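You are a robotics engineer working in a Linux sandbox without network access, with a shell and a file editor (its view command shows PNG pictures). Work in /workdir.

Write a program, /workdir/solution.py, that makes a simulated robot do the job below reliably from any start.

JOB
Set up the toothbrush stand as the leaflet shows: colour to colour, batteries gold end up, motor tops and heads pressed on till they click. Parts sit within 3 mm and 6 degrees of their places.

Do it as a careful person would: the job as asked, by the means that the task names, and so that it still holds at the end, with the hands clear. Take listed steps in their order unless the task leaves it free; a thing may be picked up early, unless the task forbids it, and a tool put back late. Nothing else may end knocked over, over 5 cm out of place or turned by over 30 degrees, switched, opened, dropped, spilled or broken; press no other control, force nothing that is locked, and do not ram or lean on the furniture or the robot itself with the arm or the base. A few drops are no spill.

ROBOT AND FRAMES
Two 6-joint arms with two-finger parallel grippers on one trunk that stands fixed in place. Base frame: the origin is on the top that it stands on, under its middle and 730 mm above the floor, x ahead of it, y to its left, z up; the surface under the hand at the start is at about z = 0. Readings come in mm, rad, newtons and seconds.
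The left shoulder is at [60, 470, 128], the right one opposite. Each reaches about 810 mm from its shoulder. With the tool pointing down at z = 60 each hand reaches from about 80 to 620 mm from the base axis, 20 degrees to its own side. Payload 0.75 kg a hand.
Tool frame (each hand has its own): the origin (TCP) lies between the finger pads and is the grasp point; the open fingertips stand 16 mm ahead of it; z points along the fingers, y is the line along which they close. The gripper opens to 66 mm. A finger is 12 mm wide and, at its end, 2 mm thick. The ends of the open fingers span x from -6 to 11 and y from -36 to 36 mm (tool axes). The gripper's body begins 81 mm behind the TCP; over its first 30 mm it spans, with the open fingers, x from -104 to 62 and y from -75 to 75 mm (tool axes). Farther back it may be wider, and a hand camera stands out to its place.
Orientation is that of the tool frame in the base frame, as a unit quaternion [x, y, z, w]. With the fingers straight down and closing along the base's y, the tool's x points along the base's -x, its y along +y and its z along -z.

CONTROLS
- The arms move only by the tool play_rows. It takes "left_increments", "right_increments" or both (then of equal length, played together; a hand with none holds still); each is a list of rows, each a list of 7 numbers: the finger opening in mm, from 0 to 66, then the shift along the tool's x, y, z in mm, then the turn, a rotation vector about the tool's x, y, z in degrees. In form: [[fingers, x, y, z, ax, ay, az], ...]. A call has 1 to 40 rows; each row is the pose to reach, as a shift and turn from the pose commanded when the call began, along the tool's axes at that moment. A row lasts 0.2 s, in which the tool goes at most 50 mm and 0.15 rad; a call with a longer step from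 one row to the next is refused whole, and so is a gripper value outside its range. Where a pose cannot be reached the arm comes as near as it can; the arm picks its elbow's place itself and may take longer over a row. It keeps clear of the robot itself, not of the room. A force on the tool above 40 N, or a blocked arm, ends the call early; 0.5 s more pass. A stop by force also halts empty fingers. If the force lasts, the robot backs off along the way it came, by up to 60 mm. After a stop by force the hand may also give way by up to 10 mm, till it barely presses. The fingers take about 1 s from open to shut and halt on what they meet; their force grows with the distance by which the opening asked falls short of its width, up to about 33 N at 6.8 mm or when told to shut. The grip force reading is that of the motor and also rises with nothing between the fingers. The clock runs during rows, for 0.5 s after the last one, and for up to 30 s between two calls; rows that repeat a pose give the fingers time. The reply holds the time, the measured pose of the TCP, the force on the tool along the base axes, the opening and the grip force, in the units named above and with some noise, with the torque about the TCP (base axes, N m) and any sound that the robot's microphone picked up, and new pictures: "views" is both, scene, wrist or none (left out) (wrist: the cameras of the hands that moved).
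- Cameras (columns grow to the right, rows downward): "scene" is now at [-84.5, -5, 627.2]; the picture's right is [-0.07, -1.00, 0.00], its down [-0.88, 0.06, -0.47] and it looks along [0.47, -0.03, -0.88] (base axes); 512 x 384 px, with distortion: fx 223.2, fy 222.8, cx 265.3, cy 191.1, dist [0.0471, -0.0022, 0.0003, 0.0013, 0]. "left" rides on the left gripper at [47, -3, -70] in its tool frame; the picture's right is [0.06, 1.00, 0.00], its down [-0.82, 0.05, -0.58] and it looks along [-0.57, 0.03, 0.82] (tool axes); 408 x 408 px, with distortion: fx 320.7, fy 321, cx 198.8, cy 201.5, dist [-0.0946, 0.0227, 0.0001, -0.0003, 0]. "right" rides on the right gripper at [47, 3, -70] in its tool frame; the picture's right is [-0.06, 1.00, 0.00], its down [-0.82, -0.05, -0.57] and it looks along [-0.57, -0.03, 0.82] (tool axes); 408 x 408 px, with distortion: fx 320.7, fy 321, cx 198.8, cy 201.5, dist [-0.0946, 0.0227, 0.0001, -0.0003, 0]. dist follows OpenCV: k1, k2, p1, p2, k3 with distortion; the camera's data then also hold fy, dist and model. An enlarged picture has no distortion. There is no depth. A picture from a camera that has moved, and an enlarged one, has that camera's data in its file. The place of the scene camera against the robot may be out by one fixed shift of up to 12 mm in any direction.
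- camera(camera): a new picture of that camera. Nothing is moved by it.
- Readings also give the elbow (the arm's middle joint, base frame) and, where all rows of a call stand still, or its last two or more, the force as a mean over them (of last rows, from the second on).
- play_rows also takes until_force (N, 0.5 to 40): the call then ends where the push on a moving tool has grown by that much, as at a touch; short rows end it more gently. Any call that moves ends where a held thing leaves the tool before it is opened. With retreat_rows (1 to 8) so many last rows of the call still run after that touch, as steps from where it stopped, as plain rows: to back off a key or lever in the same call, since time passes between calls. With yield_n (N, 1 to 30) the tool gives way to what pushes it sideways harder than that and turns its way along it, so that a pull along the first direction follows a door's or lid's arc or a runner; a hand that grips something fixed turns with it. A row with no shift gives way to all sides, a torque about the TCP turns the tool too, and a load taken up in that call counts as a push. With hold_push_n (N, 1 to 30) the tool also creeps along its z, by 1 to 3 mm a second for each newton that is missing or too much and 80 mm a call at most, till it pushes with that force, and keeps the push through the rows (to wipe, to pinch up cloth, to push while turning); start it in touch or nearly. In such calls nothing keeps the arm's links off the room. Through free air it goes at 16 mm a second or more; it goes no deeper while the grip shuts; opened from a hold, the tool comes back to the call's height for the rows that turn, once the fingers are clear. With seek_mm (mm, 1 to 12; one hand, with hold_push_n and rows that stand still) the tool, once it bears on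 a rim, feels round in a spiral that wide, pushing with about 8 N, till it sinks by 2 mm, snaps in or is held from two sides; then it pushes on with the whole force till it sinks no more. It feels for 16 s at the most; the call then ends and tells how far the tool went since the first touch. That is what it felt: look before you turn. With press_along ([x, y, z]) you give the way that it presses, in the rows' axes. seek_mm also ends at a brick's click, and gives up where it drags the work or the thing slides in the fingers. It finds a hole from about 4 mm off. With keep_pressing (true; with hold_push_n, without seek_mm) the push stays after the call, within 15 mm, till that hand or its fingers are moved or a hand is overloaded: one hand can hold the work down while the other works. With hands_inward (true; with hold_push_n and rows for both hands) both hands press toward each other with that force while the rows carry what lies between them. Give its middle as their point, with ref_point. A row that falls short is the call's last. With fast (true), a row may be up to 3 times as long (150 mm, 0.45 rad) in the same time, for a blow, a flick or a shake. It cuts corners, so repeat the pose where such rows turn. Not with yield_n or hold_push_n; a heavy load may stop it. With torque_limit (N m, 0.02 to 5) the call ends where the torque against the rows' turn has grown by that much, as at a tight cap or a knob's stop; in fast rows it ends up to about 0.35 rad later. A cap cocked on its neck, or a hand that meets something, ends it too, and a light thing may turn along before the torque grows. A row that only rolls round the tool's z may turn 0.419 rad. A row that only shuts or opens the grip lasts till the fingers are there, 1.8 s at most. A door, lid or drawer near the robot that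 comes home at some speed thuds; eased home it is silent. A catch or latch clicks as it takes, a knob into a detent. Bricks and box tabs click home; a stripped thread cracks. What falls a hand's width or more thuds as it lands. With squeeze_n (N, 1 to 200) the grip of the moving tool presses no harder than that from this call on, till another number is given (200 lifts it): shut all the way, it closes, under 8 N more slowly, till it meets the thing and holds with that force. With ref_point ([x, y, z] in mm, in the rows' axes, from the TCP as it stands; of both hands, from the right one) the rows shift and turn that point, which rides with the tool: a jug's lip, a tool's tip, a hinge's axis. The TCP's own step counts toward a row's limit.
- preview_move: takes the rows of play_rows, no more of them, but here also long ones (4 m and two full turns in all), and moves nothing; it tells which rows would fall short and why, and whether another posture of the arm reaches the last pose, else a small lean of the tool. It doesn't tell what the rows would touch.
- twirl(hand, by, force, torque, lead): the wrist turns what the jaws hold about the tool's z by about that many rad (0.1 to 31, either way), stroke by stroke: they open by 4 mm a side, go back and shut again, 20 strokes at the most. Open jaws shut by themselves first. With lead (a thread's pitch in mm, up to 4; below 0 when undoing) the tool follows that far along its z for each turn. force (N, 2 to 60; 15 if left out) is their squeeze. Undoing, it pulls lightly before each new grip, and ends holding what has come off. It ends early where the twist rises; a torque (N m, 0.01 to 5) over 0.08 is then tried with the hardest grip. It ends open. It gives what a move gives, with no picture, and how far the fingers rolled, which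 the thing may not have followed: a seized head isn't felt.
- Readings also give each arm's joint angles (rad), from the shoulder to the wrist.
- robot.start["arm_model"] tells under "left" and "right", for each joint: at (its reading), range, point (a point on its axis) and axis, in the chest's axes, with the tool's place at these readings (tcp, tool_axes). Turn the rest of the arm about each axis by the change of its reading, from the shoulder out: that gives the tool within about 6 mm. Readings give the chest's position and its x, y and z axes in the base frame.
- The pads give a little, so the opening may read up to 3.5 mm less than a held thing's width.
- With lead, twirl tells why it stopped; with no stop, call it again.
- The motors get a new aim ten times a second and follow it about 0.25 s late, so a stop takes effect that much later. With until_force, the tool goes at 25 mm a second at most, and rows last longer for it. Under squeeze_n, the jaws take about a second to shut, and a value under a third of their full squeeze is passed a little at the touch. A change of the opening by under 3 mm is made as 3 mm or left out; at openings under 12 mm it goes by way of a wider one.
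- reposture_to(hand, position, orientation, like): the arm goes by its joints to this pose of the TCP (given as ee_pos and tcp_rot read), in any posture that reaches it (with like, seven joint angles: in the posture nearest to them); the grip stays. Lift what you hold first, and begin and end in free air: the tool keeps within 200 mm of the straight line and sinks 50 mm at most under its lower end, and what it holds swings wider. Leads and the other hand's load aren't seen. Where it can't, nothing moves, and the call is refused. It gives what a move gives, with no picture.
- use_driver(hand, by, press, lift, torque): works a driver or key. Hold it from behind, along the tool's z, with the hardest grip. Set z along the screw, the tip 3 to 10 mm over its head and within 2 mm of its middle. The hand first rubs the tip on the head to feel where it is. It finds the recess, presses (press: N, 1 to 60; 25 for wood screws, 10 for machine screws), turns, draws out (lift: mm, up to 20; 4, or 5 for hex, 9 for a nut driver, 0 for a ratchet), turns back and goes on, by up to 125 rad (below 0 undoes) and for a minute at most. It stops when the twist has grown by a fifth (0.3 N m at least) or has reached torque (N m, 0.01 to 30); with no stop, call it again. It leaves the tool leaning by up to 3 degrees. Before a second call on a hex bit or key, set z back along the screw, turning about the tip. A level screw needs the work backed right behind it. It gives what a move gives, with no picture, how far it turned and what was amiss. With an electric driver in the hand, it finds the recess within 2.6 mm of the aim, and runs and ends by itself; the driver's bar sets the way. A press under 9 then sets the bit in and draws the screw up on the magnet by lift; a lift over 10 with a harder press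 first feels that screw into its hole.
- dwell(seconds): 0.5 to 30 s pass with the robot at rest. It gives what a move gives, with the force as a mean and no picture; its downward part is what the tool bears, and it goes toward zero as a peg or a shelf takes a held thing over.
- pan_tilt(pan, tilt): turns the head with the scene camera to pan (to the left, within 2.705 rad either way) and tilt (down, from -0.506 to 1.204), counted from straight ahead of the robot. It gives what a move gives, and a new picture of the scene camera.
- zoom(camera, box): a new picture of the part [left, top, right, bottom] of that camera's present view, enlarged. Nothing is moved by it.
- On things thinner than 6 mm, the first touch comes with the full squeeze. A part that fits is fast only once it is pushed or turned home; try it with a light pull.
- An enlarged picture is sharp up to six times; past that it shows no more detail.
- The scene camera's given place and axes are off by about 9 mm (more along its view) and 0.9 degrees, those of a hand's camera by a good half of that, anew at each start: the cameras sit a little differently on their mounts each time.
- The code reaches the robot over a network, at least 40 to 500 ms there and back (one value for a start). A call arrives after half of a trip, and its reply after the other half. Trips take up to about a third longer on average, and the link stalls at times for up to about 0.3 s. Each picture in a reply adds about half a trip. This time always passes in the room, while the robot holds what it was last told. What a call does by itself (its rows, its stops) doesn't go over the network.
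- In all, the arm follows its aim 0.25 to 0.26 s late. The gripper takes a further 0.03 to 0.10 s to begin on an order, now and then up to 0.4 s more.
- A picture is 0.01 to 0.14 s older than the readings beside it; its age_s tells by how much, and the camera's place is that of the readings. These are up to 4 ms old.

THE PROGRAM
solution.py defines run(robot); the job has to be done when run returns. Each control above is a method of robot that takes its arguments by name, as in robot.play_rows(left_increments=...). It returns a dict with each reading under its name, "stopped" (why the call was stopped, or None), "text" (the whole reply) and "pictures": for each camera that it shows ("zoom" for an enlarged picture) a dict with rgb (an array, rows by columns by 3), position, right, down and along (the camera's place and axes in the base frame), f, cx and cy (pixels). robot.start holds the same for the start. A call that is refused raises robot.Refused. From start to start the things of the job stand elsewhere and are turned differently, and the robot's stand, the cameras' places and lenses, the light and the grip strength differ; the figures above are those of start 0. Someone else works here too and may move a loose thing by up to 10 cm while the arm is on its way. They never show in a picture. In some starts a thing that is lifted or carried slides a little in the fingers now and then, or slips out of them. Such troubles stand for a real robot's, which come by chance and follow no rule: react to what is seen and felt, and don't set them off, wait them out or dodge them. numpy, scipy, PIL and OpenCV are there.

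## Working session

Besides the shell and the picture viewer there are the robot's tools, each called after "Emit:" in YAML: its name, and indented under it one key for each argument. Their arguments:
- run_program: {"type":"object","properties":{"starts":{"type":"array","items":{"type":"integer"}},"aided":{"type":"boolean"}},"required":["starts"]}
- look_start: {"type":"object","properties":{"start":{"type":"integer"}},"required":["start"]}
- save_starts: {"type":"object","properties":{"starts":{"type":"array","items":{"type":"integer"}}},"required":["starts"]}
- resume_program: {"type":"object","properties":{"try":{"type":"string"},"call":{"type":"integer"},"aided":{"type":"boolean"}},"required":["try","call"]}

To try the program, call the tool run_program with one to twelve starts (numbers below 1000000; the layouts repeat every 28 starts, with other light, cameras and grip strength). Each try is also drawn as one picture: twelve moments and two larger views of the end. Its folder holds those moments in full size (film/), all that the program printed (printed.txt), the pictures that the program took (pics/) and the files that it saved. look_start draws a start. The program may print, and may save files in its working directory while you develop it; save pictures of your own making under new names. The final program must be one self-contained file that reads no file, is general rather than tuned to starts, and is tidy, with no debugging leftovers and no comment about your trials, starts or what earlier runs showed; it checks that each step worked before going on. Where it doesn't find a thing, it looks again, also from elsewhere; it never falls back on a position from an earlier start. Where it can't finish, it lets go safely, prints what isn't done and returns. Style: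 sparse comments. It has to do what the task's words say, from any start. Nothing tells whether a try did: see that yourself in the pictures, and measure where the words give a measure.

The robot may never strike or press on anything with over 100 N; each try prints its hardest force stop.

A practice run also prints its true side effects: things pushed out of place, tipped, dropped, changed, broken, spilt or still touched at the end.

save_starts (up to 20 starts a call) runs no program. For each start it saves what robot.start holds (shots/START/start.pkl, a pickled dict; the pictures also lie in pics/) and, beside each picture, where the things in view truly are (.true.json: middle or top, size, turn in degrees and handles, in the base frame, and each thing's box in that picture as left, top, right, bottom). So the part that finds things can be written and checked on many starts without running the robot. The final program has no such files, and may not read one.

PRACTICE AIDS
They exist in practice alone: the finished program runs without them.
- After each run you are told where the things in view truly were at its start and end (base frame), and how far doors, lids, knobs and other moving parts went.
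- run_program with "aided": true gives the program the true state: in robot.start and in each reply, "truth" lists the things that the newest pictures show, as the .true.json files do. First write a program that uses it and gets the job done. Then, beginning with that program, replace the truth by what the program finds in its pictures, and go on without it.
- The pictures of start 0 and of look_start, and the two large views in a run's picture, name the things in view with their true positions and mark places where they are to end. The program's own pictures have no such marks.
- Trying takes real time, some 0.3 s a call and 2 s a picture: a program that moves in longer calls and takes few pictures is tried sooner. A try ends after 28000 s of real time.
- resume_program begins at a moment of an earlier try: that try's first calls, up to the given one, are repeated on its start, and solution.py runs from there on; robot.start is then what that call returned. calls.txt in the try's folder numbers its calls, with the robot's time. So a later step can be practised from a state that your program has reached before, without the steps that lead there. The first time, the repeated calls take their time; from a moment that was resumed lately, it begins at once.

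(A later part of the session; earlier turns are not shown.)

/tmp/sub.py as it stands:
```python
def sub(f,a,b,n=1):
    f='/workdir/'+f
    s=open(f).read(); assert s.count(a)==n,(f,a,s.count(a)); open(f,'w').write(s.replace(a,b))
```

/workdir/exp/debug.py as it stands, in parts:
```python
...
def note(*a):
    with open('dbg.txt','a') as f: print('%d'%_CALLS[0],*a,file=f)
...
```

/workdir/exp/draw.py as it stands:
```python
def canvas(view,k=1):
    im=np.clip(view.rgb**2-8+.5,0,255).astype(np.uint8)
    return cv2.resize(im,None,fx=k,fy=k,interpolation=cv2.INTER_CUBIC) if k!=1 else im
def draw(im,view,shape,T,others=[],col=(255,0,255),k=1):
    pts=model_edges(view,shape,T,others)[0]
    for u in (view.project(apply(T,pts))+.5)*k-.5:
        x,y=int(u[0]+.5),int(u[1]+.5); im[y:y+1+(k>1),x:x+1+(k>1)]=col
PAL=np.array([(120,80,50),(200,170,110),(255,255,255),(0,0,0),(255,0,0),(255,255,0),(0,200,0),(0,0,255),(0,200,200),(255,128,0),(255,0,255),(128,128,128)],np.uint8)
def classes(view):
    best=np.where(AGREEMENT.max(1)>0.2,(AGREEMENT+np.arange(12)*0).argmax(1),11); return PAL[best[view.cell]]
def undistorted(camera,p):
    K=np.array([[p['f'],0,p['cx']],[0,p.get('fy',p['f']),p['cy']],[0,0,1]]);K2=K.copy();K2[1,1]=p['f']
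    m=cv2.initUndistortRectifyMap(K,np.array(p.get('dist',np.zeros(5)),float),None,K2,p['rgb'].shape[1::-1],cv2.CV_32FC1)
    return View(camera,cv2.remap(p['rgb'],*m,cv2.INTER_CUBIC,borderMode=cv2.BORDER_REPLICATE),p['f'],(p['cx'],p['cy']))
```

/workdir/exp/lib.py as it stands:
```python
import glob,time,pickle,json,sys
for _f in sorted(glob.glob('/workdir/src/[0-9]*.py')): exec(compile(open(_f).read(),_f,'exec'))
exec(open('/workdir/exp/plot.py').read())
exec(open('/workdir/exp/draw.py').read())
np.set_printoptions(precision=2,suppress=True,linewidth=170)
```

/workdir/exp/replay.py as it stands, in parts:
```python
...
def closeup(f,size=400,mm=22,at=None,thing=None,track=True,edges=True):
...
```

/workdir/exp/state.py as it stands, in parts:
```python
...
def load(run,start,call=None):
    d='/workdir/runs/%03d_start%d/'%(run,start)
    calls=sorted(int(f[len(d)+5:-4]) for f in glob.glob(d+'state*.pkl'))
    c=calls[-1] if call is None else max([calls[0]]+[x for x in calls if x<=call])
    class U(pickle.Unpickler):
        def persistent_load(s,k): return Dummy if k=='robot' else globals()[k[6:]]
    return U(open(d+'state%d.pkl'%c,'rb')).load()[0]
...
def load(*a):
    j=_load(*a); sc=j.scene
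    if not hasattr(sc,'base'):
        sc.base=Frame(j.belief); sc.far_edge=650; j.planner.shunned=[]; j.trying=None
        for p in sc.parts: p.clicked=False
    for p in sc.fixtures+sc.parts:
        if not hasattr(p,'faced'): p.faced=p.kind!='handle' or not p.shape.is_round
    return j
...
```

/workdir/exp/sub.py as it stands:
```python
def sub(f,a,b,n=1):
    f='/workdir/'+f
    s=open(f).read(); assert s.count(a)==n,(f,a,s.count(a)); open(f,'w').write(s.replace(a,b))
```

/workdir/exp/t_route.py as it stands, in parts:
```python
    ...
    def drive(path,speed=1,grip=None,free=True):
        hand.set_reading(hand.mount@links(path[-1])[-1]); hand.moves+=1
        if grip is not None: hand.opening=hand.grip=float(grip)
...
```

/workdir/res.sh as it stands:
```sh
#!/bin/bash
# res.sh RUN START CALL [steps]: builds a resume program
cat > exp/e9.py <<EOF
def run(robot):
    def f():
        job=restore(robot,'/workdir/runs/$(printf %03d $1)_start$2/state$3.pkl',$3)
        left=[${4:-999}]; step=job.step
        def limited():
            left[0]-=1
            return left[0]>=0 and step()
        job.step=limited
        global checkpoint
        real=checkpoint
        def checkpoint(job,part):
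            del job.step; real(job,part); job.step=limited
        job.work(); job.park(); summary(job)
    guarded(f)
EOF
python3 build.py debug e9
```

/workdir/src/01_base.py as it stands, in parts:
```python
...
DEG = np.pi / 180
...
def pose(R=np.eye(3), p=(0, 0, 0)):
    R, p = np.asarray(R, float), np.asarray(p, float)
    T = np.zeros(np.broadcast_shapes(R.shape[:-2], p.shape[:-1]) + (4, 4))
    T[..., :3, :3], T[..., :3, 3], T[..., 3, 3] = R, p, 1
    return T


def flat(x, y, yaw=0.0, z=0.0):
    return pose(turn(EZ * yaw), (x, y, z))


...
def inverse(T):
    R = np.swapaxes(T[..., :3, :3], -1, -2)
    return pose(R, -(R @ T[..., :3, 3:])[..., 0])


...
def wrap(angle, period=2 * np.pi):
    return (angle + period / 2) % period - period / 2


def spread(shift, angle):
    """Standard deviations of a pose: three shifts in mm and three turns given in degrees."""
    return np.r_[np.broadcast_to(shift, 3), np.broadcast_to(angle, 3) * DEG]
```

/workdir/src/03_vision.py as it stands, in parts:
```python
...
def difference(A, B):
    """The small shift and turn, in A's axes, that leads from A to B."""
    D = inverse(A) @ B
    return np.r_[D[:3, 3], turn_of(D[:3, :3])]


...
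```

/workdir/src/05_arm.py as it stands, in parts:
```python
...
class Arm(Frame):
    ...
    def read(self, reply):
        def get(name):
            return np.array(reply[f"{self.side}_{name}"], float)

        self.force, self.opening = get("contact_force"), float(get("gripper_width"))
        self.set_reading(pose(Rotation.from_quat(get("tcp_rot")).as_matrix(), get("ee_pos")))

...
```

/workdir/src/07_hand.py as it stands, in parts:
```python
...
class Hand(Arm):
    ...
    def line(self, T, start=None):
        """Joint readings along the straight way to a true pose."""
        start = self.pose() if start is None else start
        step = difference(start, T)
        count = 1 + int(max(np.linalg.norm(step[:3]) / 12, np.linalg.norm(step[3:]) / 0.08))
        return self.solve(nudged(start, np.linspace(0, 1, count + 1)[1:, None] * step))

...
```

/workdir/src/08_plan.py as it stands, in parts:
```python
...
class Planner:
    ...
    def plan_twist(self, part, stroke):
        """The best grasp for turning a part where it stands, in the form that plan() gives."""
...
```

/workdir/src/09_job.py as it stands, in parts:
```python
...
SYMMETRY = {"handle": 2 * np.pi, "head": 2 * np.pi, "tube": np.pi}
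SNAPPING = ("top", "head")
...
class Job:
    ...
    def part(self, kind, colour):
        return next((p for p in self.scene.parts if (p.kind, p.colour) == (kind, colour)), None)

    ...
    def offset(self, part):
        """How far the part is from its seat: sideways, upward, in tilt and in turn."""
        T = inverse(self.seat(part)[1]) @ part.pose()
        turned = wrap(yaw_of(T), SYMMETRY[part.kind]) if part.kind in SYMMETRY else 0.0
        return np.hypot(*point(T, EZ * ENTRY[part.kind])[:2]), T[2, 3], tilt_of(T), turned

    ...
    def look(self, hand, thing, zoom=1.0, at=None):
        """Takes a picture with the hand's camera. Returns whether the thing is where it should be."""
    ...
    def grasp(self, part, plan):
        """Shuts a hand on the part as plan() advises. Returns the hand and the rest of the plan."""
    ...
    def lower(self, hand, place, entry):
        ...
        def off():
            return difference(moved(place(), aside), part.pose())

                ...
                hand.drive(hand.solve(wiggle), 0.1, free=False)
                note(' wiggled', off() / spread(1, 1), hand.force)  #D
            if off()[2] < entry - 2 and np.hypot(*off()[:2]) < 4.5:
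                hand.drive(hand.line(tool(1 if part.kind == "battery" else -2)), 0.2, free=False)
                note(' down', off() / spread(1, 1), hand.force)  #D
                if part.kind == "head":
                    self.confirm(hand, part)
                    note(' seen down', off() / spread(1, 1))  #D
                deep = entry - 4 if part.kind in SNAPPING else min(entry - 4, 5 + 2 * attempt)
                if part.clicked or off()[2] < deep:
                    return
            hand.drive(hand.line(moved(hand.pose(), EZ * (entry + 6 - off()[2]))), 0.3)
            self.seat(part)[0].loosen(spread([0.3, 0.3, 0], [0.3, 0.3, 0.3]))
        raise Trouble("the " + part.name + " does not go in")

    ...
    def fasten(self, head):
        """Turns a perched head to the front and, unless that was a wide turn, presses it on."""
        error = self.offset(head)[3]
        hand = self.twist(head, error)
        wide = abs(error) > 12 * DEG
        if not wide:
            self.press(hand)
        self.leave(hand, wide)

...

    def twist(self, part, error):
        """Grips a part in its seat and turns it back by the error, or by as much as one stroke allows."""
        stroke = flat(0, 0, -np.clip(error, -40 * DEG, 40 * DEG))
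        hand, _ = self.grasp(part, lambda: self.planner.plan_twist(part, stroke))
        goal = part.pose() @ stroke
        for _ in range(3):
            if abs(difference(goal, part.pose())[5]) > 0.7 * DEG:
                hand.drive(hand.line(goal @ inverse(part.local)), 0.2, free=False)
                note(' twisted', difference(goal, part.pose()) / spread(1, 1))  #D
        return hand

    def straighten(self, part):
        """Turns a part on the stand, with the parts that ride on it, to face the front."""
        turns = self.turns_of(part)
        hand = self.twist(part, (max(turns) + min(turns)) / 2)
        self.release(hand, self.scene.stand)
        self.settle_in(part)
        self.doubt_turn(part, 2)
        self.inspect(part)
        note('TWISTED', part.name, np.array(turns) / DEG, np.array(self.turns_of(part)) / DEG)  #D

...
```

Emit:
resume_program:
  try: "023_start6"
  call: 586
  aided: true

```text
start 6: the program ran to its end; ended at 1239 s after 95 calls; force stops 0; side effects: none; picture: runs/025_start6/film.png
truly, at the start (base frame, mm): red brush handle middle [280.0, 313.0, 47.0], turned -90.0 degrees; black brush battery middle [232.0, 430.0, 33.0], turned -63.0 degrees; yellow brush handle middle [326.0, 498.0, 13.0], turned 173.0 degrees; black brush battery middle [351.0, 397.0, 33.0], turned -102.0 degrees; green brush handle middle [260.0, 235.0, 47.0], turned 28.0 degrees; black brush battery middle [283.0, 404.0, 33.0], turned -12.0 degrees; blue brush handle middle [280.0, 367.0, 47.0], turned -90.0 degrees; black brush battery middle [381.0, 253.0, 33.0], turned -174.0 degrees; orange rinse beaker middle [372.0, 329.0, 46.0], turned -99.0 degrees; teal toothpaste tube middle [162.0, -63.0, 55.0],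 turned -121.0 degrees; red motor top middle [391.0, -23.0, 13.0], turned -153.0 degrees; red brush head middle [222.0, -252.0, 41.0], turned -95.0 degrees; yellow motor top middle [455.0, -254.0, 13.0], turned 130.0 degrees; yellow brush head middle [227.0, -198.0, 41.0], turned -95.0 degrees; green motor top middle [309.0, -138.0, 21.0], turned -175.0 degrees; green brush head middle [232.0, -144.0, 41.0], turned -95.0 degrees
truly, at the end (base frame, mm): red brush handle middle [241.0, 161.0, 55.0], turned -92.0 degrees; black brush battery middle [242.0, 0.0, 83.0], turned -65.0 degrees; yellow brush handle middle [241.0, 107.0, 55.0], turned -91.0 degrees; black brush battery middle [241.0, 161.0, 83.0], turned -111.0 degrees; green brush handle middle [241.0, 53.0, 55.0], turned -90.0 degrees; black brush battery middle [241.0, 107.0, 83.0], turned -18.0 degrees; blue brush handle middle [241.0, -1.0, 55.0], turned -90.0 degrees; black brush battery middle [240.0, 53.0, 83.0], turned -175.0 degrees; orange rinse beaker middle [302.0, 134.0, 54.0], turned -114.0 degrees; teal toothpaste tube middle [303.0, 27.0, 71.0], turned -89.0 degrees; red motor top middle [241.0, 161.0, 124.0], turned -95.0 degrees; red brush head middle [239.0, 161.0, 171.0], turned -94.0 degrees; yellow motor top middle [241.0, 107.0, 124.0], turned 175.0 degrees; yellow brush head middle [239.0, 107.0, 171.0], turned -94.0 degrees; green motor top middle [241.0, 53.0, 124.0], turned -132.0 degrees; green brush head middle [239.0, 53.0, 171.0], turned -90.0 degrees
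```

```bash
cd /workdir && awk '$1>=586' runs/025_start6/dbg.txt | sed 's/  */ /g; s/\[ /[/g; s/ d \[[^]]*\] cam [0-9.]* n[0-9]*//; s/GONE beaker//; s/ true / T /g' | grep -v ' end \|hover\|plan' | cut -c1-170 | head -70
```

```text
586 ===== red head 513s
590 v192 True handle T z55 yaw -89 tilt 0 est z55 yaw -89.8 tilt 0 | head T z33 yaw -61 tilt 0 est z33 yaw -61.2 tilt 0
593 v193 True handle T z55 yaw -89 tilt 0 est z55 yaw -89.8 tilt 0 | head T z33 yaw -61 tilt 0 est z33 yaw -61.0 tilt 1
596 v194 True handle T z55 yaw -89 tilt 0 est z55 yaw -89.8 tilt 0 | head T z33 yaw -61 tilt 0 est z33 yaw -60.9 tilt 1
596 at grasp [-0.5 0.2 0.7 0. -0.3 0.1]
597 closed 11.5 want 11.8 28.9
599 v195 True handle T z55 yaw -89 tilt 0 est z55 yaw -89.8 tilt 0 | head T z70 yaw -76 tilt 1 est z70 yaw -74.0 tilt 3
599 goes to 0 [244. 159.3 138.4] left 0.0
601 v196 True handle T z55 yaw -89 tilt 0 est z55 yaw -89.8 tilt 0 | head T z212 yaw -92 tilt 2 est z212 yaw -90.6 tilt 1
603 v197 True handle T z55 yaw -89 tilt 0 est z55 yaw -89.8 tilt 0 | head T z191 yaw -92 tilt 1 est z191 yaw -90.9 tilt 0
605 v198 True handle T z55 yaw -89 tilt 0 est z55 yaw -89.8 tilt 0 | head T z190 yaw -91 tilt 1 est z190 yaw -90.6 tilt 0
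607 v199 True handle T z55 yaw -89 tilt 0 est z55 yaw -89.8 tilt 0 | head T z192 yaw -91 tilt 2 est z192 yaw -90.3 tilt 1
608 entered [0.9 -0.8 8.9 -0.5 -0.3 -0.1] [0.4 -2.8 8.1]
609 down [1.2 -1.9 4.5 -1. -0.5 -0. ] [1.2 -0.1 11.2]
610 v200 True handle T z55 yaw -89 tilt 1 est z55 yaw -89.8 tilt 0 | head T z176 yaw -88 tilt 1 est z176 yaw -89.5 tilt 1
610 seen down [0.4 -0.7 4.7 -0.3 -0.1 0.7]
613 v201 True  handle T z55 yaw -89 tilt 0 est z55 yaw -90.3 tilt 0 | head T z176 yaw -87 tilt 1 est z175 yaw -89.5 tilt 0
613 SET red head [0.7 2.8 0.6 0.8] False
615 button red head yaw -89.2 (2.3) sigma 1.4 score 0.76 off 0
615 button yellow handle yaw -91.8 (-3.8) sigma 2.4 score 0.83 off 24
615 v202 True handle T z55 yaw -89 tilt 0 est z55 yaw -88.4 tilt 0 | head T z176 yaw -87 tilt 1 est z176 yaw -89.6 tilt 0
617 button red head yaw -88.2 (1.4) sigma 1.3 score 0.81 off 0
617 button yellow handle yaw -91.5 (-0.2) sigma 2.4 score 0.85 off 25
617 v203 True handle T z55 yaw -89 tilt 0 est z55 yaw -88.4 tilt 0 | head T z176 yaw -87 tilt 1 est z176 yaw -88.9 tilt 0
619 v204 True handle T z55 yaw -89 tilt 0 est z55 yaw -88.2 tilt 0 | head T z176 yaw -87 tilt 1 est z176 yaw -87.9 tilt 0
619 PERCHED red head [0.3 4.4 0.6 2.4]
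619 ===== red head 576s
622 v205 True  handle T z55 yaw -89 tilt 0 est z55 yaw -88.2 tilt 0 | head T z176 yaw -87 tilt 1 est z176 yaw -87.8 tilt 0
624 v206 True  handle T z55 yaw -89 tilt 0 est z55 yaw -88.3 tilt 0 | head T z176 yaw -87 tilt 1 est z176 yaw -87.9 tilt 0
626 v207 True  handle T z55 yaw -89 tilt 0 est z55 yaw -88.3 tilt 0 | head T z176 yaw -87 tilt 1 est z176 yaw -87.9 tilt 0
628 at grasp [-0.2 0.1 -0.6 0. -0.1 0.1]
629 closed 11.5 want 11.8 29.1
630 twisted [0.2 0. 0. -0.1 0. 0.2]
631 press 6 [0.6 0.6 4.1 0.3 0.4 0.1] [1.5 -0.4 9.2]
632 press 10 [0.1 1. 2.7 0.4 0.6 0.1] [-0.4 0.6 12.9]
633 SOUND heard snap
633 press 14 [-0.4 1.6 -1. 0.7 0.8 0. ] [1.1 -2.7 12.6]
636 v208 True  handle T z55 yaw -92 tilt 0 est z55 yaw -88.1 tilt 0 | head T z171 yaw -94 tilt 0 est z172 yaw -90.1 tilt 0
636 SET red head [0.2 -0.1 0.3 0.3] True
636 ===== stand 599s
649 button blue handle yaw -91.9 (0.0) sigma 1.6 score 0.96 off 0
649 button green handle yaw -90.8 (0.7) sigma 1.9 score 0.83 off -8
649 button yellow handle yaw -92.4 (-1.2) sigma 1.8 score 0.89 off -18
649 button blue head yaw -92.1 (-1.0) sigma 1.8 score 0.71 off 0
649 button green head yaw -92.0 (-2.3) sigma 1.7 score 0.78 off -9
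649 button red handle yaw -92.6 (-4.4) sigma 1.9 score 0.91 off -27
649 button yellow head yaw -98.3 (-4.3) sigma 2.1 score 0.71 off -24
649 button red head yaw -95.0 (-2.3) sigma 2.0 score 0.76 off -29
649 button blue handle yaw -91.2 (0.8) sigma 1.6 score 0.97 off 0
649 button green handle yaw -90.6 (1.0) sigma 1.8 score 0.87 off -8
649 button yellow handle yaw -93.0 (-1.3) sigma 1.9 score 0.89 off -19
649 button blue head yaw -92.4 (-1.1) sigma 1.8 score 0.72 off 0
649 button green head yaw -92.3 (-2.3) sigma 1.7 score 0.78 off -9
649 button red handle yaw -93.2 (-0.9) sigma 2.0 score 0.89 off -28
649 button yellow head yaw -98.3 (-3.6) sigma 2.1 score 0.72 off -24
649 button red head yaw -95.6 (-1.5) sigma 2.0 score 0.77 off -30
649 survey 209 missing []
651 v210 True 
651 searched seat [0.4 -2.7 1.2 2. ]
653 v211 True 
656 button red handle yaw -92.3 (0.4) sigma 1.5 score 0.83 off -2
656 button yellow handle yaw -92.2 (-0.1) sigma 1.6 score 0.90 off 25
656 v212 True handle T z55 yaw -92 tilt 0 est z55 yaw -92.3 tilt 0
658 button green handle yaw -90.7 (-0.3) sigma 1.5 score 0.85 off -1
658 button blue handle yaw -91.4 (0.8) sigma 1.5 score 0.96 off 25
658 button yellow handle yaw -91.6 (0.6) sigma 1.8 score 0.86 off -29
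658 v213 True handle T z55 yaw -90 tilt 0 est z55 yaw -90.6 tilt 0
660 button red head yaw -93.3 (1.4) sigma 1.4 score 0.75 off -2
660 button red handle yaw -91.9 (0.3) sigma 2.5 score 0.74 off -2
660 button yellow handle yaw -91.4 (0.6) sigma 2.2 score 0.87 off 25
```

```bash
cd /workdir && cat > /tmp/t3.py <<'E'
exec(open('/workdir/exp/lib.py').read())
import re
rows={}
for f in sorted(glob.glob('/workdir/runs/02[1-3]_*/dbg.txt')):
    L=open(f).read().split('\n'); cur=None
    for i,l in enumerate(L):
        if '=====' in l: cur=l.split()[-2]
        if ' closed ' in l and cur in('head','handle'):
            vs=[]
            for m in L[i+1:i+12]:
                if '=====' in m or 'entered' in m or 'twisted' in m or 'press' in m: break
                r=re.match(r'\d+ +v(\d+) ',m)
                if r: vs.append(int(r[1]))
            if len(vs)<2: continue
            az=[]
            for v in (vs[0],vs[-1]):
                d=pickle.load(open(f[:-7]+'l%03d.pkl'%v,'rb')); st,faced,T,P=d['things'][d['target']]
                R=(inverse(T)@d['fingers'][0][1])[:3,:3]; az.append(np.arctan2(R[1,1],R[0,1])/DEG)
            if st=='held' and faced: rows.setdefault(cur,[]).append((int(round(az[0]/15)*15)%180,round(wrap(az[1]-az[0],360),1)))
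for k,v in rows.items():
    print(k)
    for a in sorted({a for a,_ in v}): print(' ',a,sorted(float(b) for x,b in v if x==a))
E
python3 /tmp/t3.py
```

```text
handle
  0 [-0.1]
  15 [0.0, 4.7]
  30 [-0.5, 0.0, 0.4, 0.6, 0.7, 1.0, 1.0, 1.1, 1.3, 1.9, 2.9, 3.2, 3.3, 3.6]
  45 [-0.5, -0.0]
  60 [-0.5, -0.3, -0.2, 0.1, 0.6]
  75 [-3.9, -3.8, -3.6, -2.7, -1.7, -1.0, -0.1, -0.1, 0.0, -0.0, 0.1, 0.1, 0.2, 0.3, 0.3]
  90 [-11.3, -0.7, -0.3, -0.3, -0.3, -0.3, -0.2, -0.2, -0.1, -0.1, -0.1, -0.1, -0.1, -0.1, -0.1, -0.1, -0.1, 0.0, -0.0, 0.0, 0.0, -0.0, -0.0, 0.0, -0.0, 0.1, 0.1, 0.1, 0.1, 0.2, 0.2, 0.4, 0.5, 0.5, 6.7, 9.1, 10.7, 11.3]
  105 [-0.4, -0.4, -0.2, -0.1, 0.1, 0.3, 0.6, 2.6]
  120 [-1.6, -0.7, 0.5]
  135 [0.2]
  150 [0.2, 0.2]
head
  0 [-29.8, -0.8, -0.3, 0.3, 0.4, 1.9, 2.7, 3.7, 12.0, 12.6, 13.0, 13.9]
  15 [-2.4, -1.5, -1.5, -0.8, -0.1, 0.0, -0.0, -0.0, 0.0, 0.1, 0.5, 0.6, 0.6, 0.7, 1.1, 1.1, 1.3, 1.5, 1.6, 1.6, 1.9, 4.5, 4.6, 5.8, 6.9, 10.8, 11.5]
  30 [-9.5, -3.6, -1.4, -0.3, 2.3]
  45 [-1.2]
  105 [-4.2, -3.3]
  120 [-5.7, -1.3]
  135 [-1.7, -1.3, -1.2, -1.0, -0.8, -0.8, -0.3]
  150 [-0.5, -0.5, -0.4, -0.3, -0.1, -0.1, 0.1, 0.1, 0.2, 0.2, 0.4, 0.7, 0.8, 1.2, 1.6, 1.8, 2.1, 2.2, 2.3, 2.4, 3.1, 4.1, 5.6, 8.5, 9.3, 11.0]
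  165 [-10.5, -7.5, -7.4, -6.6, -5.4, -4.3, -3.6, -2.9, -2.7, -0.9, -0.0, 0.1, 2.0, 7.3]
```

```bash
cd /workdir && python3 - <<'E'
exec(open('exp/sub.py').read())
f='src/09_job.py'
sub(f,"""                deep = entry - 4 if part.kind in SNAPPING else min(entry - 4, 5 + 2 * attempt)
                if part.clicked or off()[2] < deep:
                    return
""","""                deep = entry - 4 if part.kind in SNAPPING else min(entry - 4, 5 + 2 * attempt)
                straight = np.hypot(*off()[:2]) < 6 and np.hypot(*off()[3:5]) < 6 * DEG
                if part.clicked or off()[2] < deep and (straight or part.kind != "head"):
                    return
""")
sub(f,"""        error = self.offset(head)[3]
        hand = self.twist(head, error)
        wide = abs(error) > 12 * DEG
        if not wide:
""","""        aim = np.clip(0.6 * self.offset(self.part("handle", head.colour))[3], -3 * DEG, 3 * DEG)
        wide = abs(self.offset(head)[3]) > 12 * DEG
        hand = self.twist(head, aim)
        if not wide:
""")
sub(f,'''    def twist(self, part, error):
        """Grips a part in its seat and turns it back by the error, or by as much as one stroke allows."""
        stroke = flat(0, 0, -np.clip(error, -40 * DEG, 40 * DEG))
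        hand, _ = self.grasp(part, lambda: self.planner.plan_twist(part, stroke))
        goal = part.pose() @ stroke
        for _ in range(3):
            if abs(difference(goal, part.pose())[5]) > 0.7 * DEG:
                hand.drive(hand.line(goal @ inverse(part.local)), 0.2, free=False)
                note(' twisted', difference(goal, part.pose()) / spread(1, 1))  #D
        return hand
''','''    def twist(self, part, aim):
        """Grips a part in its seat and turns it to an angle from the front, or one stroke toward it."""
        now = self.offset(part)[3]
        stroke = np.clip(aim - now, -40 * DEG, 40 * DEG)
        hand, _ = self.grasp(part, lambda: self.planner.plan_twist(part, flat(0, 0, stroke)))
        self.look(hand, part)
        goal = part.pose() @ flat(0, 0, wrap(now + stroke - self.offset(part)[3], SYMMETRY[part.kind]))
        for _ in range(3):
            if abs(difference(goal, part.pose())[5]) > 0.7 * DEG:
                hand.drive(hand.line(goal @ inverse(part.local)), 0.2, free=False)
                note(' twisted', difference(goal, part.pose()) / spread(1, 1))  #D
        return hand
''')
sub(f,"hand = self.twist(part, (max(turns) + min(turns)) / 2)","hand = self.twist(part, turns[0] - (max(turns) + min(turns)) / 2)")
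E
./res.sh 23 10 633 9; ls runs/023_start10/state6* runs/023_start10/state7*
```

```text
runs/023_start10/state633.pkl
runs/023_start10/state651.pkl
runs/023_start10/state668.pkl
runs/023_start10/state681.pkl
runs/023_start10/state704.pkl
runs/023_start10/state71.pkl
runs/023_start10/state745.pkl
runs/023_start10/state770.pkl
runs/023_start10/state786.pkl
```

Emit:
resume_program:
  try: "023_start10"
  call: 633
  aided: true

```text
start 10: the program ran to its end; ended at 1844 s after 279 calls; force stops 0; side effects: none; picture: runs/026_start10/film.png
truly, at the start (base frame, mm): red brush handle middle [234.0, 405.0, 13.0], turned 178.0 degrees; black brush battery middle [267.0, 215.0, 33.0], turned 151.0 degrees; yellow brush handle middle [353.0, 265.0, 47.0], turned 1.0 degrees; black brush battery middle [310.0, 307.0, 33.0], turned 3.0 degrees; green brush handle middle [316.0, 96.0, 27.0], turned -6.0 degrees; black brush battery middle [254.0, 317.0, 33.0], turned -76.0 degrees; blue brush handle middle [280.0, 267.0, 47.0], turned -90.0 degrees; black brush battery middle [357.0, 362.0, 25.0], turned -69.0 degrees; orange rinse beaker middle [369.0, 196.0, 46.0], turned 89.0 degrees; teal toothpaste tube middle [329.0, -279.0, 63.0], turned 162.0 degrees; red motor top middle [343.0, -212.0, 21.0], turned 58.0 degrees; red brush head middle [194.0, -365.0, 41.0], turned -95.0 degrees; yellow motor top middle [347.0, -350.0, 21.0], turned -164.0 degrees; yellow brush head middle [199.0, -311.0, 41.0], turned -95.0 degrees; green motor top middle [251.0, -198.0, 21.0], turned 176.0 degrees; green brush head middle [204.0, -257.0, 41.0], turned -95.0 degrees
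truly, at the end (base frame, mm): red brush handle middle [241.0, 61.0, 55.0], turned -90.0 degrees; yellow brush handle middle [241.0, 7.0, 55.0], turned -95.0 degrees; black brush battery middle [241.0, 7.0, 83.0], turned -2.0 degrees; green brush handle middle [241.0, -47.0, 55.0], turned -89.0 degrees; blue brush handle middle [241.0, -101.0, 55.0], turned -94.0 degrees; orange rinse beaker middle [303.0, 35.0, 54.0], turned 85.0 degrees; teal toothpaste tube middle [302.0, -74.0, 71.0], turned 90.0 degrees; red motor top middle [241.0, 61.0, 124.0], turned -46.0 degrees; red brush head middle [239.0, 61.0, 176.0], turned -91.0 degrees; yellow motor top middle [241.0, 7.0, 124.0], turned -52.0 degrees; yellow brush head middle [239.0, 7.0, 171.0], turned -89.0 degrees; green motor top middle [241.0, -47.0, 124.0], turned 8.0 degrees; green brush head middle [239.0, -47.0, 171.0], turned -93.0 degrees; blue motor top middle [241.0, -101.0, 124.0], turned -170.0 degrees; blue brush head middle [239.0, -101.0, 171.0], turned -87.0 degrees; brush head board middle [274.0, -290.0, 11.0], turned -95.0 degrees
```

```bash
cd /workdir && cat > tr.sh <<'E'
#!/bin/bash
# tr.sh RUN START FROM TO: truth lines
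awk -v a=$3 -v b=$4 '$1>=a && $1<=b' runs/$(printf %03d $1)_start$2/dbg.txt | sed 's/  */ /g; s/\[ /[/g; s/ d \[[^]]*\] cam [0-9.]* n[0-9]*//; s/GONE beaker//; s/ true z[0-9]* yaw / T/g; s/ tilt [0-9]*//g; s/est z[0-9]* yaw /e/g' | grep -v ' end \|hover\|button\|at grasp' | cut -c1-120
E
chmod +x tr.sh; ./tr.sh 26 10 633 850
```

```text
633 ===== blue handle 611s
633 plan blue handle cost 2.5 right at 56 room 8.1
636 v216 True handle T-94 e-95.0
636 plan blue handle cost 2.4 right at 56 room 8.1
638 v217 True handle T-94 e-96.1
640 v218 True handle T-94 e-95.4
643 closed 24.4 want 26.0 30.3
644 v219 True handle T-93 e-91.3
645 twisted [1.9 -1.5 0.9 -0.1 -0.2 -0.1]
650 v220 True handle T-91 e-88.9
650 TWISTED blue handle [-5.5] [0.4]
650 ===== green handle 639s
650 plan green handle cost 2.6 left-40 at 70 room 5.7
653 v221 True handle T-91 e-91.7
653 plan green handle cost 2.5 left-40 at 70 room 5.6
656 v222 True handle T-91 e-91.7
658 v223 True handle T-91 e-91.7
659 closed 24.9 want 26.0 29.7
660 v224 True handle T-91 e-90.7
661 twisted [-0.5 -0.2 0.2 -0.3 0.1 -0.4]
666 v225 True handle T-89 e-89.0
666 TWISTED green handle [-1.9 -4. ] [0.3 -1.3]
666 ===== blue head 669s
668 v226 True handle T-91 e-90.4
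670 v227 True handle T-91 e-90.5
672 v228 True handle T-91 e-90.5
672 plan blue head cost 0.4 right at 10 room 15.3
675 v229 True handle T-91 e-90.6
675 plan blue head cost 0.2 right at 10 room 15.3
677 v230 True handle T-91 e-90.6
680 v231 True handle T-91 e-90.6
681 closed 11.5 want 11.8 30.2
682 v232 True handle T-90 e-90.6
683 twisted [-0. 0.4 0.6 0.1 0.2 -0.2]
684 press 6 [-0. 0.9 3.9 -1.4 1.3 -0.9] [-0.5 1.7 9.7]
685 press 10 [0.1 -0. 2.4 -1.6 1.2 -0.9] [-1.3 -1.8 11.4]
686 SOUND heard snap
686 press 14 [-0.1 -0.6 -1.7 -2. 1.4 -0.9] [1.7 2.7 15.3]
689 v233 True handle T-94 e-91.8
689 SET blue head [0.1 -0.1 0.4 -0.8] True
689 ===== yellow head 708s
689 plan yellow head cost 1.7 right-15 at 11 room 6.8
693 v234 True handle T-90 e-88.8 | head T-95 e-94.3
693 plan yellow head cost 1.7 right-15 at 11 room 6.9
696 v235 True handle T-90 e-88.8 | head T-95 e-94.3
699 v236 True handle T-90 e-88.7 | head T-95 e-94.4
701 closed 11.9 want 11.8 30.4
703 v237 True handle T-90 e-88.8 | head T-95 e-94.8
703 goes to 0 [243.3 11.3 138.4] left 0.5
705 v238 True  handle T-90 e-88.7 | head T-90 e-100.3
707 v239 True  handle T-90 e-88.7 | head T-79 e-89.8
709 v240 True  handle T-90 e-88.7 | head T-79 e-89.6
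711 v241 True  handle T-90 e-88.7 | head T-79 e-89.5
713 v242 True handle T-90 e-88.7 | head T-79 e-89.6
715 v243 True  handle T-90 e-88.7 | head T-79 e-89.6
717 v244 True  handle T-90 e-88.7 | head T-79 e-89.4
718 entered [0.8 5.5 14.8 1.6 -0.3 -0.2] [2.9 7.8 11.5]
721 v245 True  handle T-90 e-88.7 | head T-79 e-89.6
723 v246 True  handle T-90 e-88.7 | head T-79 e-89.6
725 v247 True  handle T-90 e-88.7 | head T-79 e-89.6
727 v248 True  handle T-90 e-88.7 | head T-78 e-89.1
729 v249 True  handle T-90 e-88.7 | head T-78 e-89.6
731 v250 True handle T-90 e-88.7 | head T-78 e-89.6
732 entered [0.9 4.6 14. 1.1 -0.1 0. ] [2. 7.9 12. ]
735 v251 True  handle T-90 e-88.7 | head T-78 e-77.3
737 v252 True  handle T-90 e-88.7 | head T-90 e-99.9
739 v253 True  handle T-90 e-88.7 | head T-80 e-90.5
741 v254 True  handle T-90 e-88.7 | head T-79 e-89.6
743 v255 True handle T-90 e-88.7 | head T-79 e-89.5
745 v256 True handle T-90 e-88.7 | head T-79 e-89.6
747 v257 True handle T-90 e-88.7 | head T-79 e-89.6
748 entered [0.2 0.7 12.3 0.7 -0. 0.1] [3.8 7.9 3.6]
751 v258 True  handle T-90 e-88.7 | head T-79 e-89.7
753 v259 True handle T-90 e-88.7 | head T-79 e-89.8
755 v260 True  handle T-90 e-88.7 | head T-79 e-89.9
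757 v261 True  handle T-90 e-88.7 | head T-78 e-89.3
759 v262 True  handle T-90 e-88.7 | head T-78 e-89.5
761 v263 True  handle T-90 e-88.7 | head T-78 e-89.5
762 entered [2. 5.9 14.7 1.4 -0.4 -0.1] [2.6 5.3 11.7]
765 v264 True handle T-90 e-88.7 | head T-78 e-89.3
767 v265 True handle T-90 e-88.7 | head T-78 e-89.3
769 v266 True handle T-90 e-88.7 | head T-78 e-89.6
771 v267 True  handle T-90 e-88.7 | head T-78 e-89.6
773 v268 True handle T-90 e-88.7 | head T-78 e-77.0
775 v269 True  handle T-90 e-88.7 | head T-90 e-100.5
777 v270 True  handle T-90 e-88.7 | head T-79 e-90.0
779 v271 True  handle T-90 e-88.7 | head T-79 e-89.7
780 entered [0.8 0.9 10.5 0.4 -0.4 -0.1] [3.5 7.9 3. ]
781 down [1.3 2.1 5.2 1. -0.4 -0.2] [1.8 5.5 8.7]
782 v272 True handle T-90 e-88.7 | head T-79 e-89.5
782 seen down [0.9 4.6 5.1 1.7 -0.2 -0.1]
785 v273 True handle T-90 e-88.8 | head T-79 e-88.5
785 SET yellow head [1.4 4.6 1.4 0.9] False
787 v274 True handle T-90 e-90.1 | head T-79 e-77.4
789 v275 True handle T-90 e-89.8 | head T-79 e-77.4
792 v276 True handle T-90 e-88.9 | head T-79 e-76.8
795 v277 True handle T-90 e-89.0 | head T-79 e-77.1
795 PERCHED yellow head [0.3 6.5 0.5 12.2]
795 ===== yellow head 929s
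795 plan yellow head cost 0.7 left-15 at 11 room 16.3
799 v278 True  handle T-90 e-89.0 | head T-79 e-77.1
799 plan yellow head cost 0.6 left-15 at 11 room 16.3
801 v279 True handle T-90 e-88.9 | head T-79 e-77.1
803 v280 True handle T-90 e-88.8 | head T-79 e-77.1
804 closed 11.5 want 11.8 30.1
805 v281 True handle T-90 e-88.5 | head T-79 e-79.4
806 twisted [0.5 0.2 -0.1 -0. -0. 0.3]
809 v282 True handle T-93 e-87.3 | head T-88 e-87.6
809 SET yellow head [0.9 4.8 1.1 1.7] False
811 v283 True handle T-93 e-91.9 | head T-88 e-88.4
813 v284 True handle T-93 e-92.5 | head T-88 e-88.1
816 v285 True handle T-93 e-92.4 | head T-88 e-88.4
819 v286 True handle T-93 e-92.5 | head T-88 e-87.7
819 PERCHED yellow head [0.6 6.4 0.5 1.6]
819 ===== yellow head 965s
819 plan yellow head cost 0.6 left-15 at 11 room 16.2
822 v287 True handle T-93 e-92.5 | head T-88 e-87.6
822 plan yellow head cost 0.6 left-15 at 11 room 16.2
824 v288 True handle T-93 e-92.4 | head T-88 e-87.4
828 v289 True handle T-93 e-92.4 | head T-88 e-87.3
829 closed 11.4 want 11.8 30.1
830 v290 True handle T-93 e-92.3 | head T-88 e-88.5
831 twisted [-0. 0.7 -0.1 0.3 0.1 0.2]
832 press 6 [0.2 0.6 4.8 1.8 1.6 -1.7] [2.2 -1.6 9.4]
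833 press 10 [-0.4 0.8 3.1 2. 1.8 -1.8] [0. -0.7 13.5]
834 SOUND heard snap
834 press 14 [-0.8 2.2 -1.4 2.4 2. -1.7] [-2.6 4.3 13.4]
837 v291 True handle T-95 e-92.2 | head T-89 e-90.3
837 SET yellow head [0.2 -0.1 0.5 -0.9] True
837 ===== red head 989s
837 plan red head cost 7.0 right at 10 room 8.1
841 v292 True handle T-89 e-89.1 | head T-95 e-94.2
841 plan red head cost 6.9 right at 10 room 8.2
843 v293 True handle T-89 e-89.1 | head T-95 e-94.4
846 v294 True handle T-89 e-89.1 | head T-95 e-94.6
847 closed 11.2 want 11.8 29.7
849 v295 True handle T-89 e-89.1 | head T-104 e-102.3
849 goes to 4 [145. -5. 0.] left 5.8
```

```bash
cd /workdir && cat > /tmp/t4.py <<'E'
exec(open('/workdir/exp/replay.py').read())
DEBUG=1
ims=[closeup('/workdir/runs/026_start10/l%d.pkl'%n,size=480,mm=40) for n in (237,238,251)]
cv2.imwrite('/tmp/a.png',np.hstack(ims)[...,::-1])
E
python3 /tmp/t4.py; cat src/03_vision.py | sed -n 95,330p
```

```text
held 0.80/0.82 [  0.  -2.  -0.  -3.  -1. -10.] 0.95 13
held 0.71/0.77 [ -0.  -1.  -0.  -1.   0. -11.] 0.87 87
held 0.68/0.73 [ 0. -0.  0.  1. -0. 12.] 0.85 165

    def shows(self, pixels, margin=0):
        return ((pixels > margin) & (pixels < self.size - 1 - margin)).all(-1) \
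            & (self.cells_at(pixels) != BLANK)

    def slopes(self, T, points):
        """How the pixels of a thing's points move with a small shift and turn of the thing."""
        seen = apply(T, points)
        lens = np.zeros((len(points), 2, 3))
        lens[:, 0, 0] = lens[:, 1, 1] = 1
        lens[:, :, 2] = -seen[:, :2] / seen[:, 2:]
        shift = lens * (self.f / seen[:, 2])[:, None, None] @ T[:3, :3]
        return np.concatenate([shift, np.cross(points[:, None], shift)], 2)


def first_hits(rays, solids):
    """The nearest of the solids (shape, pose in the camera) on each ray: which, how far, colour."""
    which, far = np.full(len(rays), -1), np.full(len(rays), np.inf)
    colour = np.full(len(rays), OTHER)
    for k, (shape, T) in enumerate(solids):
        middle = point(T, shape.middle)
        near = np.nonzero(middle @ middle - (rays @ middle) ** 2 < shape.radius ** 2)[0]
        if len(near):
            i, t, c = shape.cast(inverse(T)[:3, 3], rays[near] @ T[:3, :3])
            closer = t < far[near[i]]
            i = near[i[closer]]
            which[i], far[i], colour[i] = k, t[closer], c[closer]
    return which, far, colour


def in_sight(view, seen, solids):
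    """Mask of the points, given in the camera, that are in the picture and behind no solid."""
    mask = (seen[..., 2] > 15) & view.shows(view.project(seen))
    mask[mask] = first_hits(unit(seen[mask]), solids)[1] > np.linalg.norm(seen[mask], axis=1) - 0.5
    return mask


def visible_skin(view, shape, T, others):
    """Mask of the skin points in sight, and the area in pixels that each stands for."""
    places, normals, _ = shape.skin
    seen = apply(T, places)
    area = -((normals @ T[:3, :3].T) * seen).sum(1) * view.f ** 2 / np.maximum(seen[:, 2], 15) ** 3
    mask = area > 0
    mask[mask] = in_sight(view, seen[mask], [(shape, T)] + others)
    return mask, area


def skin_scores(view, shape, poses, mask=slice(None), cell=None):
    """For each pose: the pixels that have the model's colours, less those that have others."""
    places, normals, colours = (v[mask] for v in shape.skin)
    seen = apply(poses, places)
    facing = inverse(poses)[:, :3, 3] @ normals.T - (places * normals).sum(1)
    area = np.maximum(facing, 0) * view.f ** 2 / np.maximum(seen[..., 2], 15) ** 3
    return (view.agreement[view.cells_at(view.project(seen), cell), colours] * area).sum(1)


def not_glancing(shape, T, least=0.5):
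    """Mask of the skin points that face the camera enough to show their own colour."""
    places, normals, _ = shape.skin
    return (unit(normals) * unit(inverse(T)[:3, 3] - places)).sum(1) > least


def skin_agreement(view, shape, T, others):
    """How well the colour that fits worst agrees, from -1 to 1, and the pixels in sight."""
    mask, area = visible_skin(view, shape, T, others)
    mask &= shape.skin[2] != OTHER
    pixels = area[mask].sum()
    mask &= not_glancing(shape, T)
    places, colours, area = shape.skin[0][mask], shape.skin[2][mask], area[mask]
    agree = view.agreement[view.cells_at(view.project(apply(T, places))), colours]
    means = [np.average(agree[colours == c], weights=area[colours == c]) for c in set(colours)
             if area[colours == c].sum() > 0.12 * area.sum() and (colours == c).sum() > 5]
    return min(means, default=0.15), pixels


def nudged(T, steps):
    return T @ pose(turn(steps[..., 3:]), steps[..., :3])


def best_pose(T, prior, rate, count):
    """The pose within the prior that rate(poses, round) likes best, by rounds of random tries."""
    rng = np.random.default_rng(0)
    values, axes = np.linalg.eigh(prior)
    root = axes * np.sqrt(np.maximum(values, 0))
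    mean, shape_of = np.zeros(6), np.eye(6) * 1.3
    for k in range(6):
        tries = mean + rng.normal(size=(count, 6)) @ shape_of.T
        tries[0] = mean
        score = rate(nudged(T, tries @ root.T), k)
        order = np.argsort((tries ** 2).sum(1) * np.abs(score).max() / 300 - score)[:max(20, count // 16)]
        mean = tries[order].mean(0)
        shape_of = np.linalg.cholesky(np.cov(tries[order].T) + 0.15 * shape_of @ shape_of.T)
    return nudged(T, root @ mean), score[order].mean()


def align(view, shape, T, prior, mask=slice(None), cell=None, count=160):
    """The pose within the prior whose colours fit best."""
    return best_pose(T, prior, lambda poses, _: skin_scores(view, shape, poses, mask, cell), count)[0]


def edge_maps(view):
    """From coarse to fine, and for eight directions: how near each pixel is to such an edge."""
    smooth = cv2.GaussianBlur(view.rgb, (0, 0), 0.8)
    across, down = (cv2.Sobel(smooth, -1, *way) / 8 for way in ((1, 0), (0, 1)))
    slopes = np.array([np.linalg.norm(across * np.cos(a) + down * np.sin(a), axis=2)
                       for a in np.float32(np.arange(8) * np.pi / 8)])
    most = slopes.max(0) + 1e-6
    maps = np.clip((most - 0.12) / 0.35, 0, 1) * (slopes / most) ** 8
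    return np.array([[cv2.GaussianBlur(cv2.dilate(layer, np.ones((size, size))), (0, 0), 0.5 + size / 3)
                      for layer in maps] for size in (7, 3, 1)])


def outline_rating(view, maps, shape, T, others):
    """A function that rates poses near T by how much of the outline lies on edges."""
    points, normal = model_edges(view, shape, T, others)[:2]
    way = np.round(np.arctan2(normal[:, 1], normal[:, 0]) * 8 / np.pi).astype(int) % 8
    weight = apply(T, points)[:, 2] ** -2.0
    weight *= (len(points) > 15) / (weight.sum() + 1e-12)

    def rate(poses, fineness=5):
        at = np.clip(view.project(apply(poses, points)) + 0.5, 0, view.size - 1).astype(int)
        return maps[fineness // 2][way, at[..., 1], at[..., 0]] @ weight

    return rate


def model_edges(view, shape, T, others):
    """The thing's edges in sight: points, their normals in the picture and both sides' colours."""
    points, way = shape.outline(inverse(T)[:3, 3])
    seen = apply(T, points)
    pixels = view.project(seen)
    keep = (seen[:, 2] > 15) & view.shows(pixels, 5)
    points, way, seen, pixels = points[keep], way[keep], seen[keep], pixels[keep]
    normal = unit(view.project(apply(T, points + way * 0.1)) - pixels)[:, ::-1] * [1, -1]
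    step = np.array([-0.3, 0.3, -2.5, 2.5])[:, None, None]
    hits = first_hits(view.rays(pixels + step * normal).reshape(-1, 3), [(shape, T)] + others)
    which, far, colour = (v.reshape(4, -1) for v in hits)
    behind = far - np.linalg.norm(seen, axis=1)
    blur = 1 + 4 * np.sqrt(seen[:, 2] / view.f)
    on = (which[:2] == 0) & (np.abs(behind[:2]) < blur)
    clear = (behind[:2] > -blur).all(0) & (which[:2] == which[2:]).all(0) \
        & (colour[:2] == colour[2:]).all(0)
    outline = on.any(0) & (which[:2] != 0).any(0) & ((behind[:2].max(0) > 2 * blur) | ~on.all(0))
    outline &= np.where(on[0], which[1] <= 0, which[0] <= 0) | (behind[:2].max(0) > 2 * blur) \
        | (colour[0] != colour[1])
    step_down = on.any(0) & (behind[:2].max(0) > 2 * blur)
    border = (which[:2] == 0).all(0) & (colour[0] != colour[1]) & (colour[:2] != OTHER).all(0)
    keep = clear & on.any(0) & (outline | step_down & (colour[0] != colour[1]) | border)
    flip = ~on[0]
    normal[flip] *= -1
    inner, outer = np.where(flip, colour[1], colour[0]), np.where(flip, colour[0], colour[1])
    keep &= (inner != OTHER) & ((inner != outer) | (inner == WHITE))
    return points[keep], normal[keep], inner[keep], outer[keep], ~on.all(0)[keep]


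def find_edges(view, pixels, normal, inner, outer, reach):
    """Offsets along the normals to the likeliest edges in the picture, and how sure each is."""
    steps = np.arange(-reach - 3, reach + 3.1, 0.5)
    line = pixels[:, None] + steps[:, None] * normal[:, None]
    side = normal[:, None, ::-1] * [1, -1]
    profile = sum(cv2.remap(view.rgb, np.float32(line + k * side), None, cv2.INTER_CUBIC,
                            borderMode=cv2.BORDER_REPLICATE) for k in (-1, 0, 1)) / 3
    slope = np.linalg.norm(profile[:, 4:] - profile[:, :-4], axis=2)
    cells = view.cells_at(line)
    side_of = view.agreement[cells, inner[:, None]] - 0.5 * view.agreement[cells, outer[:, None]]
    change = (side_of[:, :-12] + side_of[:, 2:-10] - side_of[:, 10:-2] - side_of[:, 12:]) / 2
    darker = (outer == HOLE) * 1 - (inner == HOLE)
    fall = (profile[:, 2:-10] - profile[:, 10:-2]).mean(2) * darker[:, None]
    change = np.where(darker[:, None] != 0, fall.clip(-1, 1), change)
    before, here, after = slope[:, 3:-5], slope[:, 4:-4], slope[:, 5:-3]
    offsets = steps[6:-6]
    merit = np.log(here + 0.1) + 0.8 * change - 0.8 * (offsets / reach) ** 2
    merit[(here < before) | (here <= after)] = -99
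    best = np.arange(len(pixels)), merit.argmax(1)
    bend = np.minimum(before[best] - 2 * here[best] + after[best], -1e-6)
    sure = np.clip((here[best] - 0.4) / 1.2, 0, 1) * np.clip(0.4 + 0.6 * change[best], 0.05, 1)
    return offsets[best[1]] + 0.25 * (before[best] - after[best]) / bend, sure * (merit[best] > -99)


def difference(A, B):
    """The small shift and turn, in A's axes, that leads from A to B."""
    D = inverse(A) @ B
    return np.r_[D[:3, 3], turn_of(D[:3, :3])]


def fit_edges(view, shape, expected, prior, T, others, reach=4):
    """Fits the outline, beginning at T.

    Returns the pose, the evidence (rows H and values y with H @ step = y at unit noise)
    and the share of the edges that were found; or None if too few edges are in sight.
    """
    stiffness = np.zeros((7, 7))
    stiffness[:6, :6] = np.linalg.inv(prior + np.diag(spread(0.01, 0.01) ** 2))
    grown = 0.0
    passes = np.geomspace(2 * reach, 3, 3 + (reach > 6)).round()
    for reach, tolerance in zip(passes, (passes - 0.6) / 2):
        points, normal, inner, outer, is_outline = model_edges(view, shape, T, others)
        if len(points) < 15:
            return None
        scale = view.f / point(T, shape.middle)[2].clip(30)
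        stiffness[6, 6] = 1 / (0.25 ** 2 + (0.08 * scale) ** 2)
        pixels = view.project(apply(T, points))
        offset, sure = find_edges(view, pixels, normal, inner, outer, reach)
        sure = sure * min(1, shape.pitch * scale / 3) / 0.6 ** 2
        target = (pixels * normal).sum(1) + offset
        swing = view.slopes(T, points)[:, :, 5]
        turning = np.abs((normal * swing).sum(1)) > 0.25 * scale * np.hypot(*points.T[:2]).clip(0, 15)
        turning &= not shape.is_round
        for width in tolerance * np.array([3, 2, 1.4, 1, 1]):
            J = np.c_[np.einsum("ni,nij->nj", normal, view.slopes(T, points)), is_outline]
            J[:, 5] *= turning
            miss = target - (view.project(apply(T, points)) * normal).sum(1) - grown * is_outline
            weight = sure / (1 + (miss / width) ** 2) ** 2
            info, pull = J.T * weight @ J, J.T * weight @ miss
            off = np.r_[difference(expected, T), grown]
            off[5] *= not shape.is_round
            step = np.linalg.solve(info + stiffness, pull - stiffness @ off)
            fitted, grown_at = T, grown
            T, grown = nudged(T, step[:6]), grown + step[6]
    share = info[:6, 6] / (info[6, 6] + stiffness[6, 6])
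    pull = pull[:6] - share * (pull[6] - stiffness[6, 6] * grown_at)
    values, axes = np.linalg.eigh(info[:6, :6] - np.outer(share, info[6, :6]))
    values = np.sqrt(np.maximum(values, 1e-9))
    found = (np.abs(miss) < 1.2) & (sure > 0.15 * sure.max())
    telling = inner != outer
    return fitted, (values[:, None] * axes.T, axes.T @ pull / values), \
        found[telling].sum() / max(telling.sum(), 12)
```

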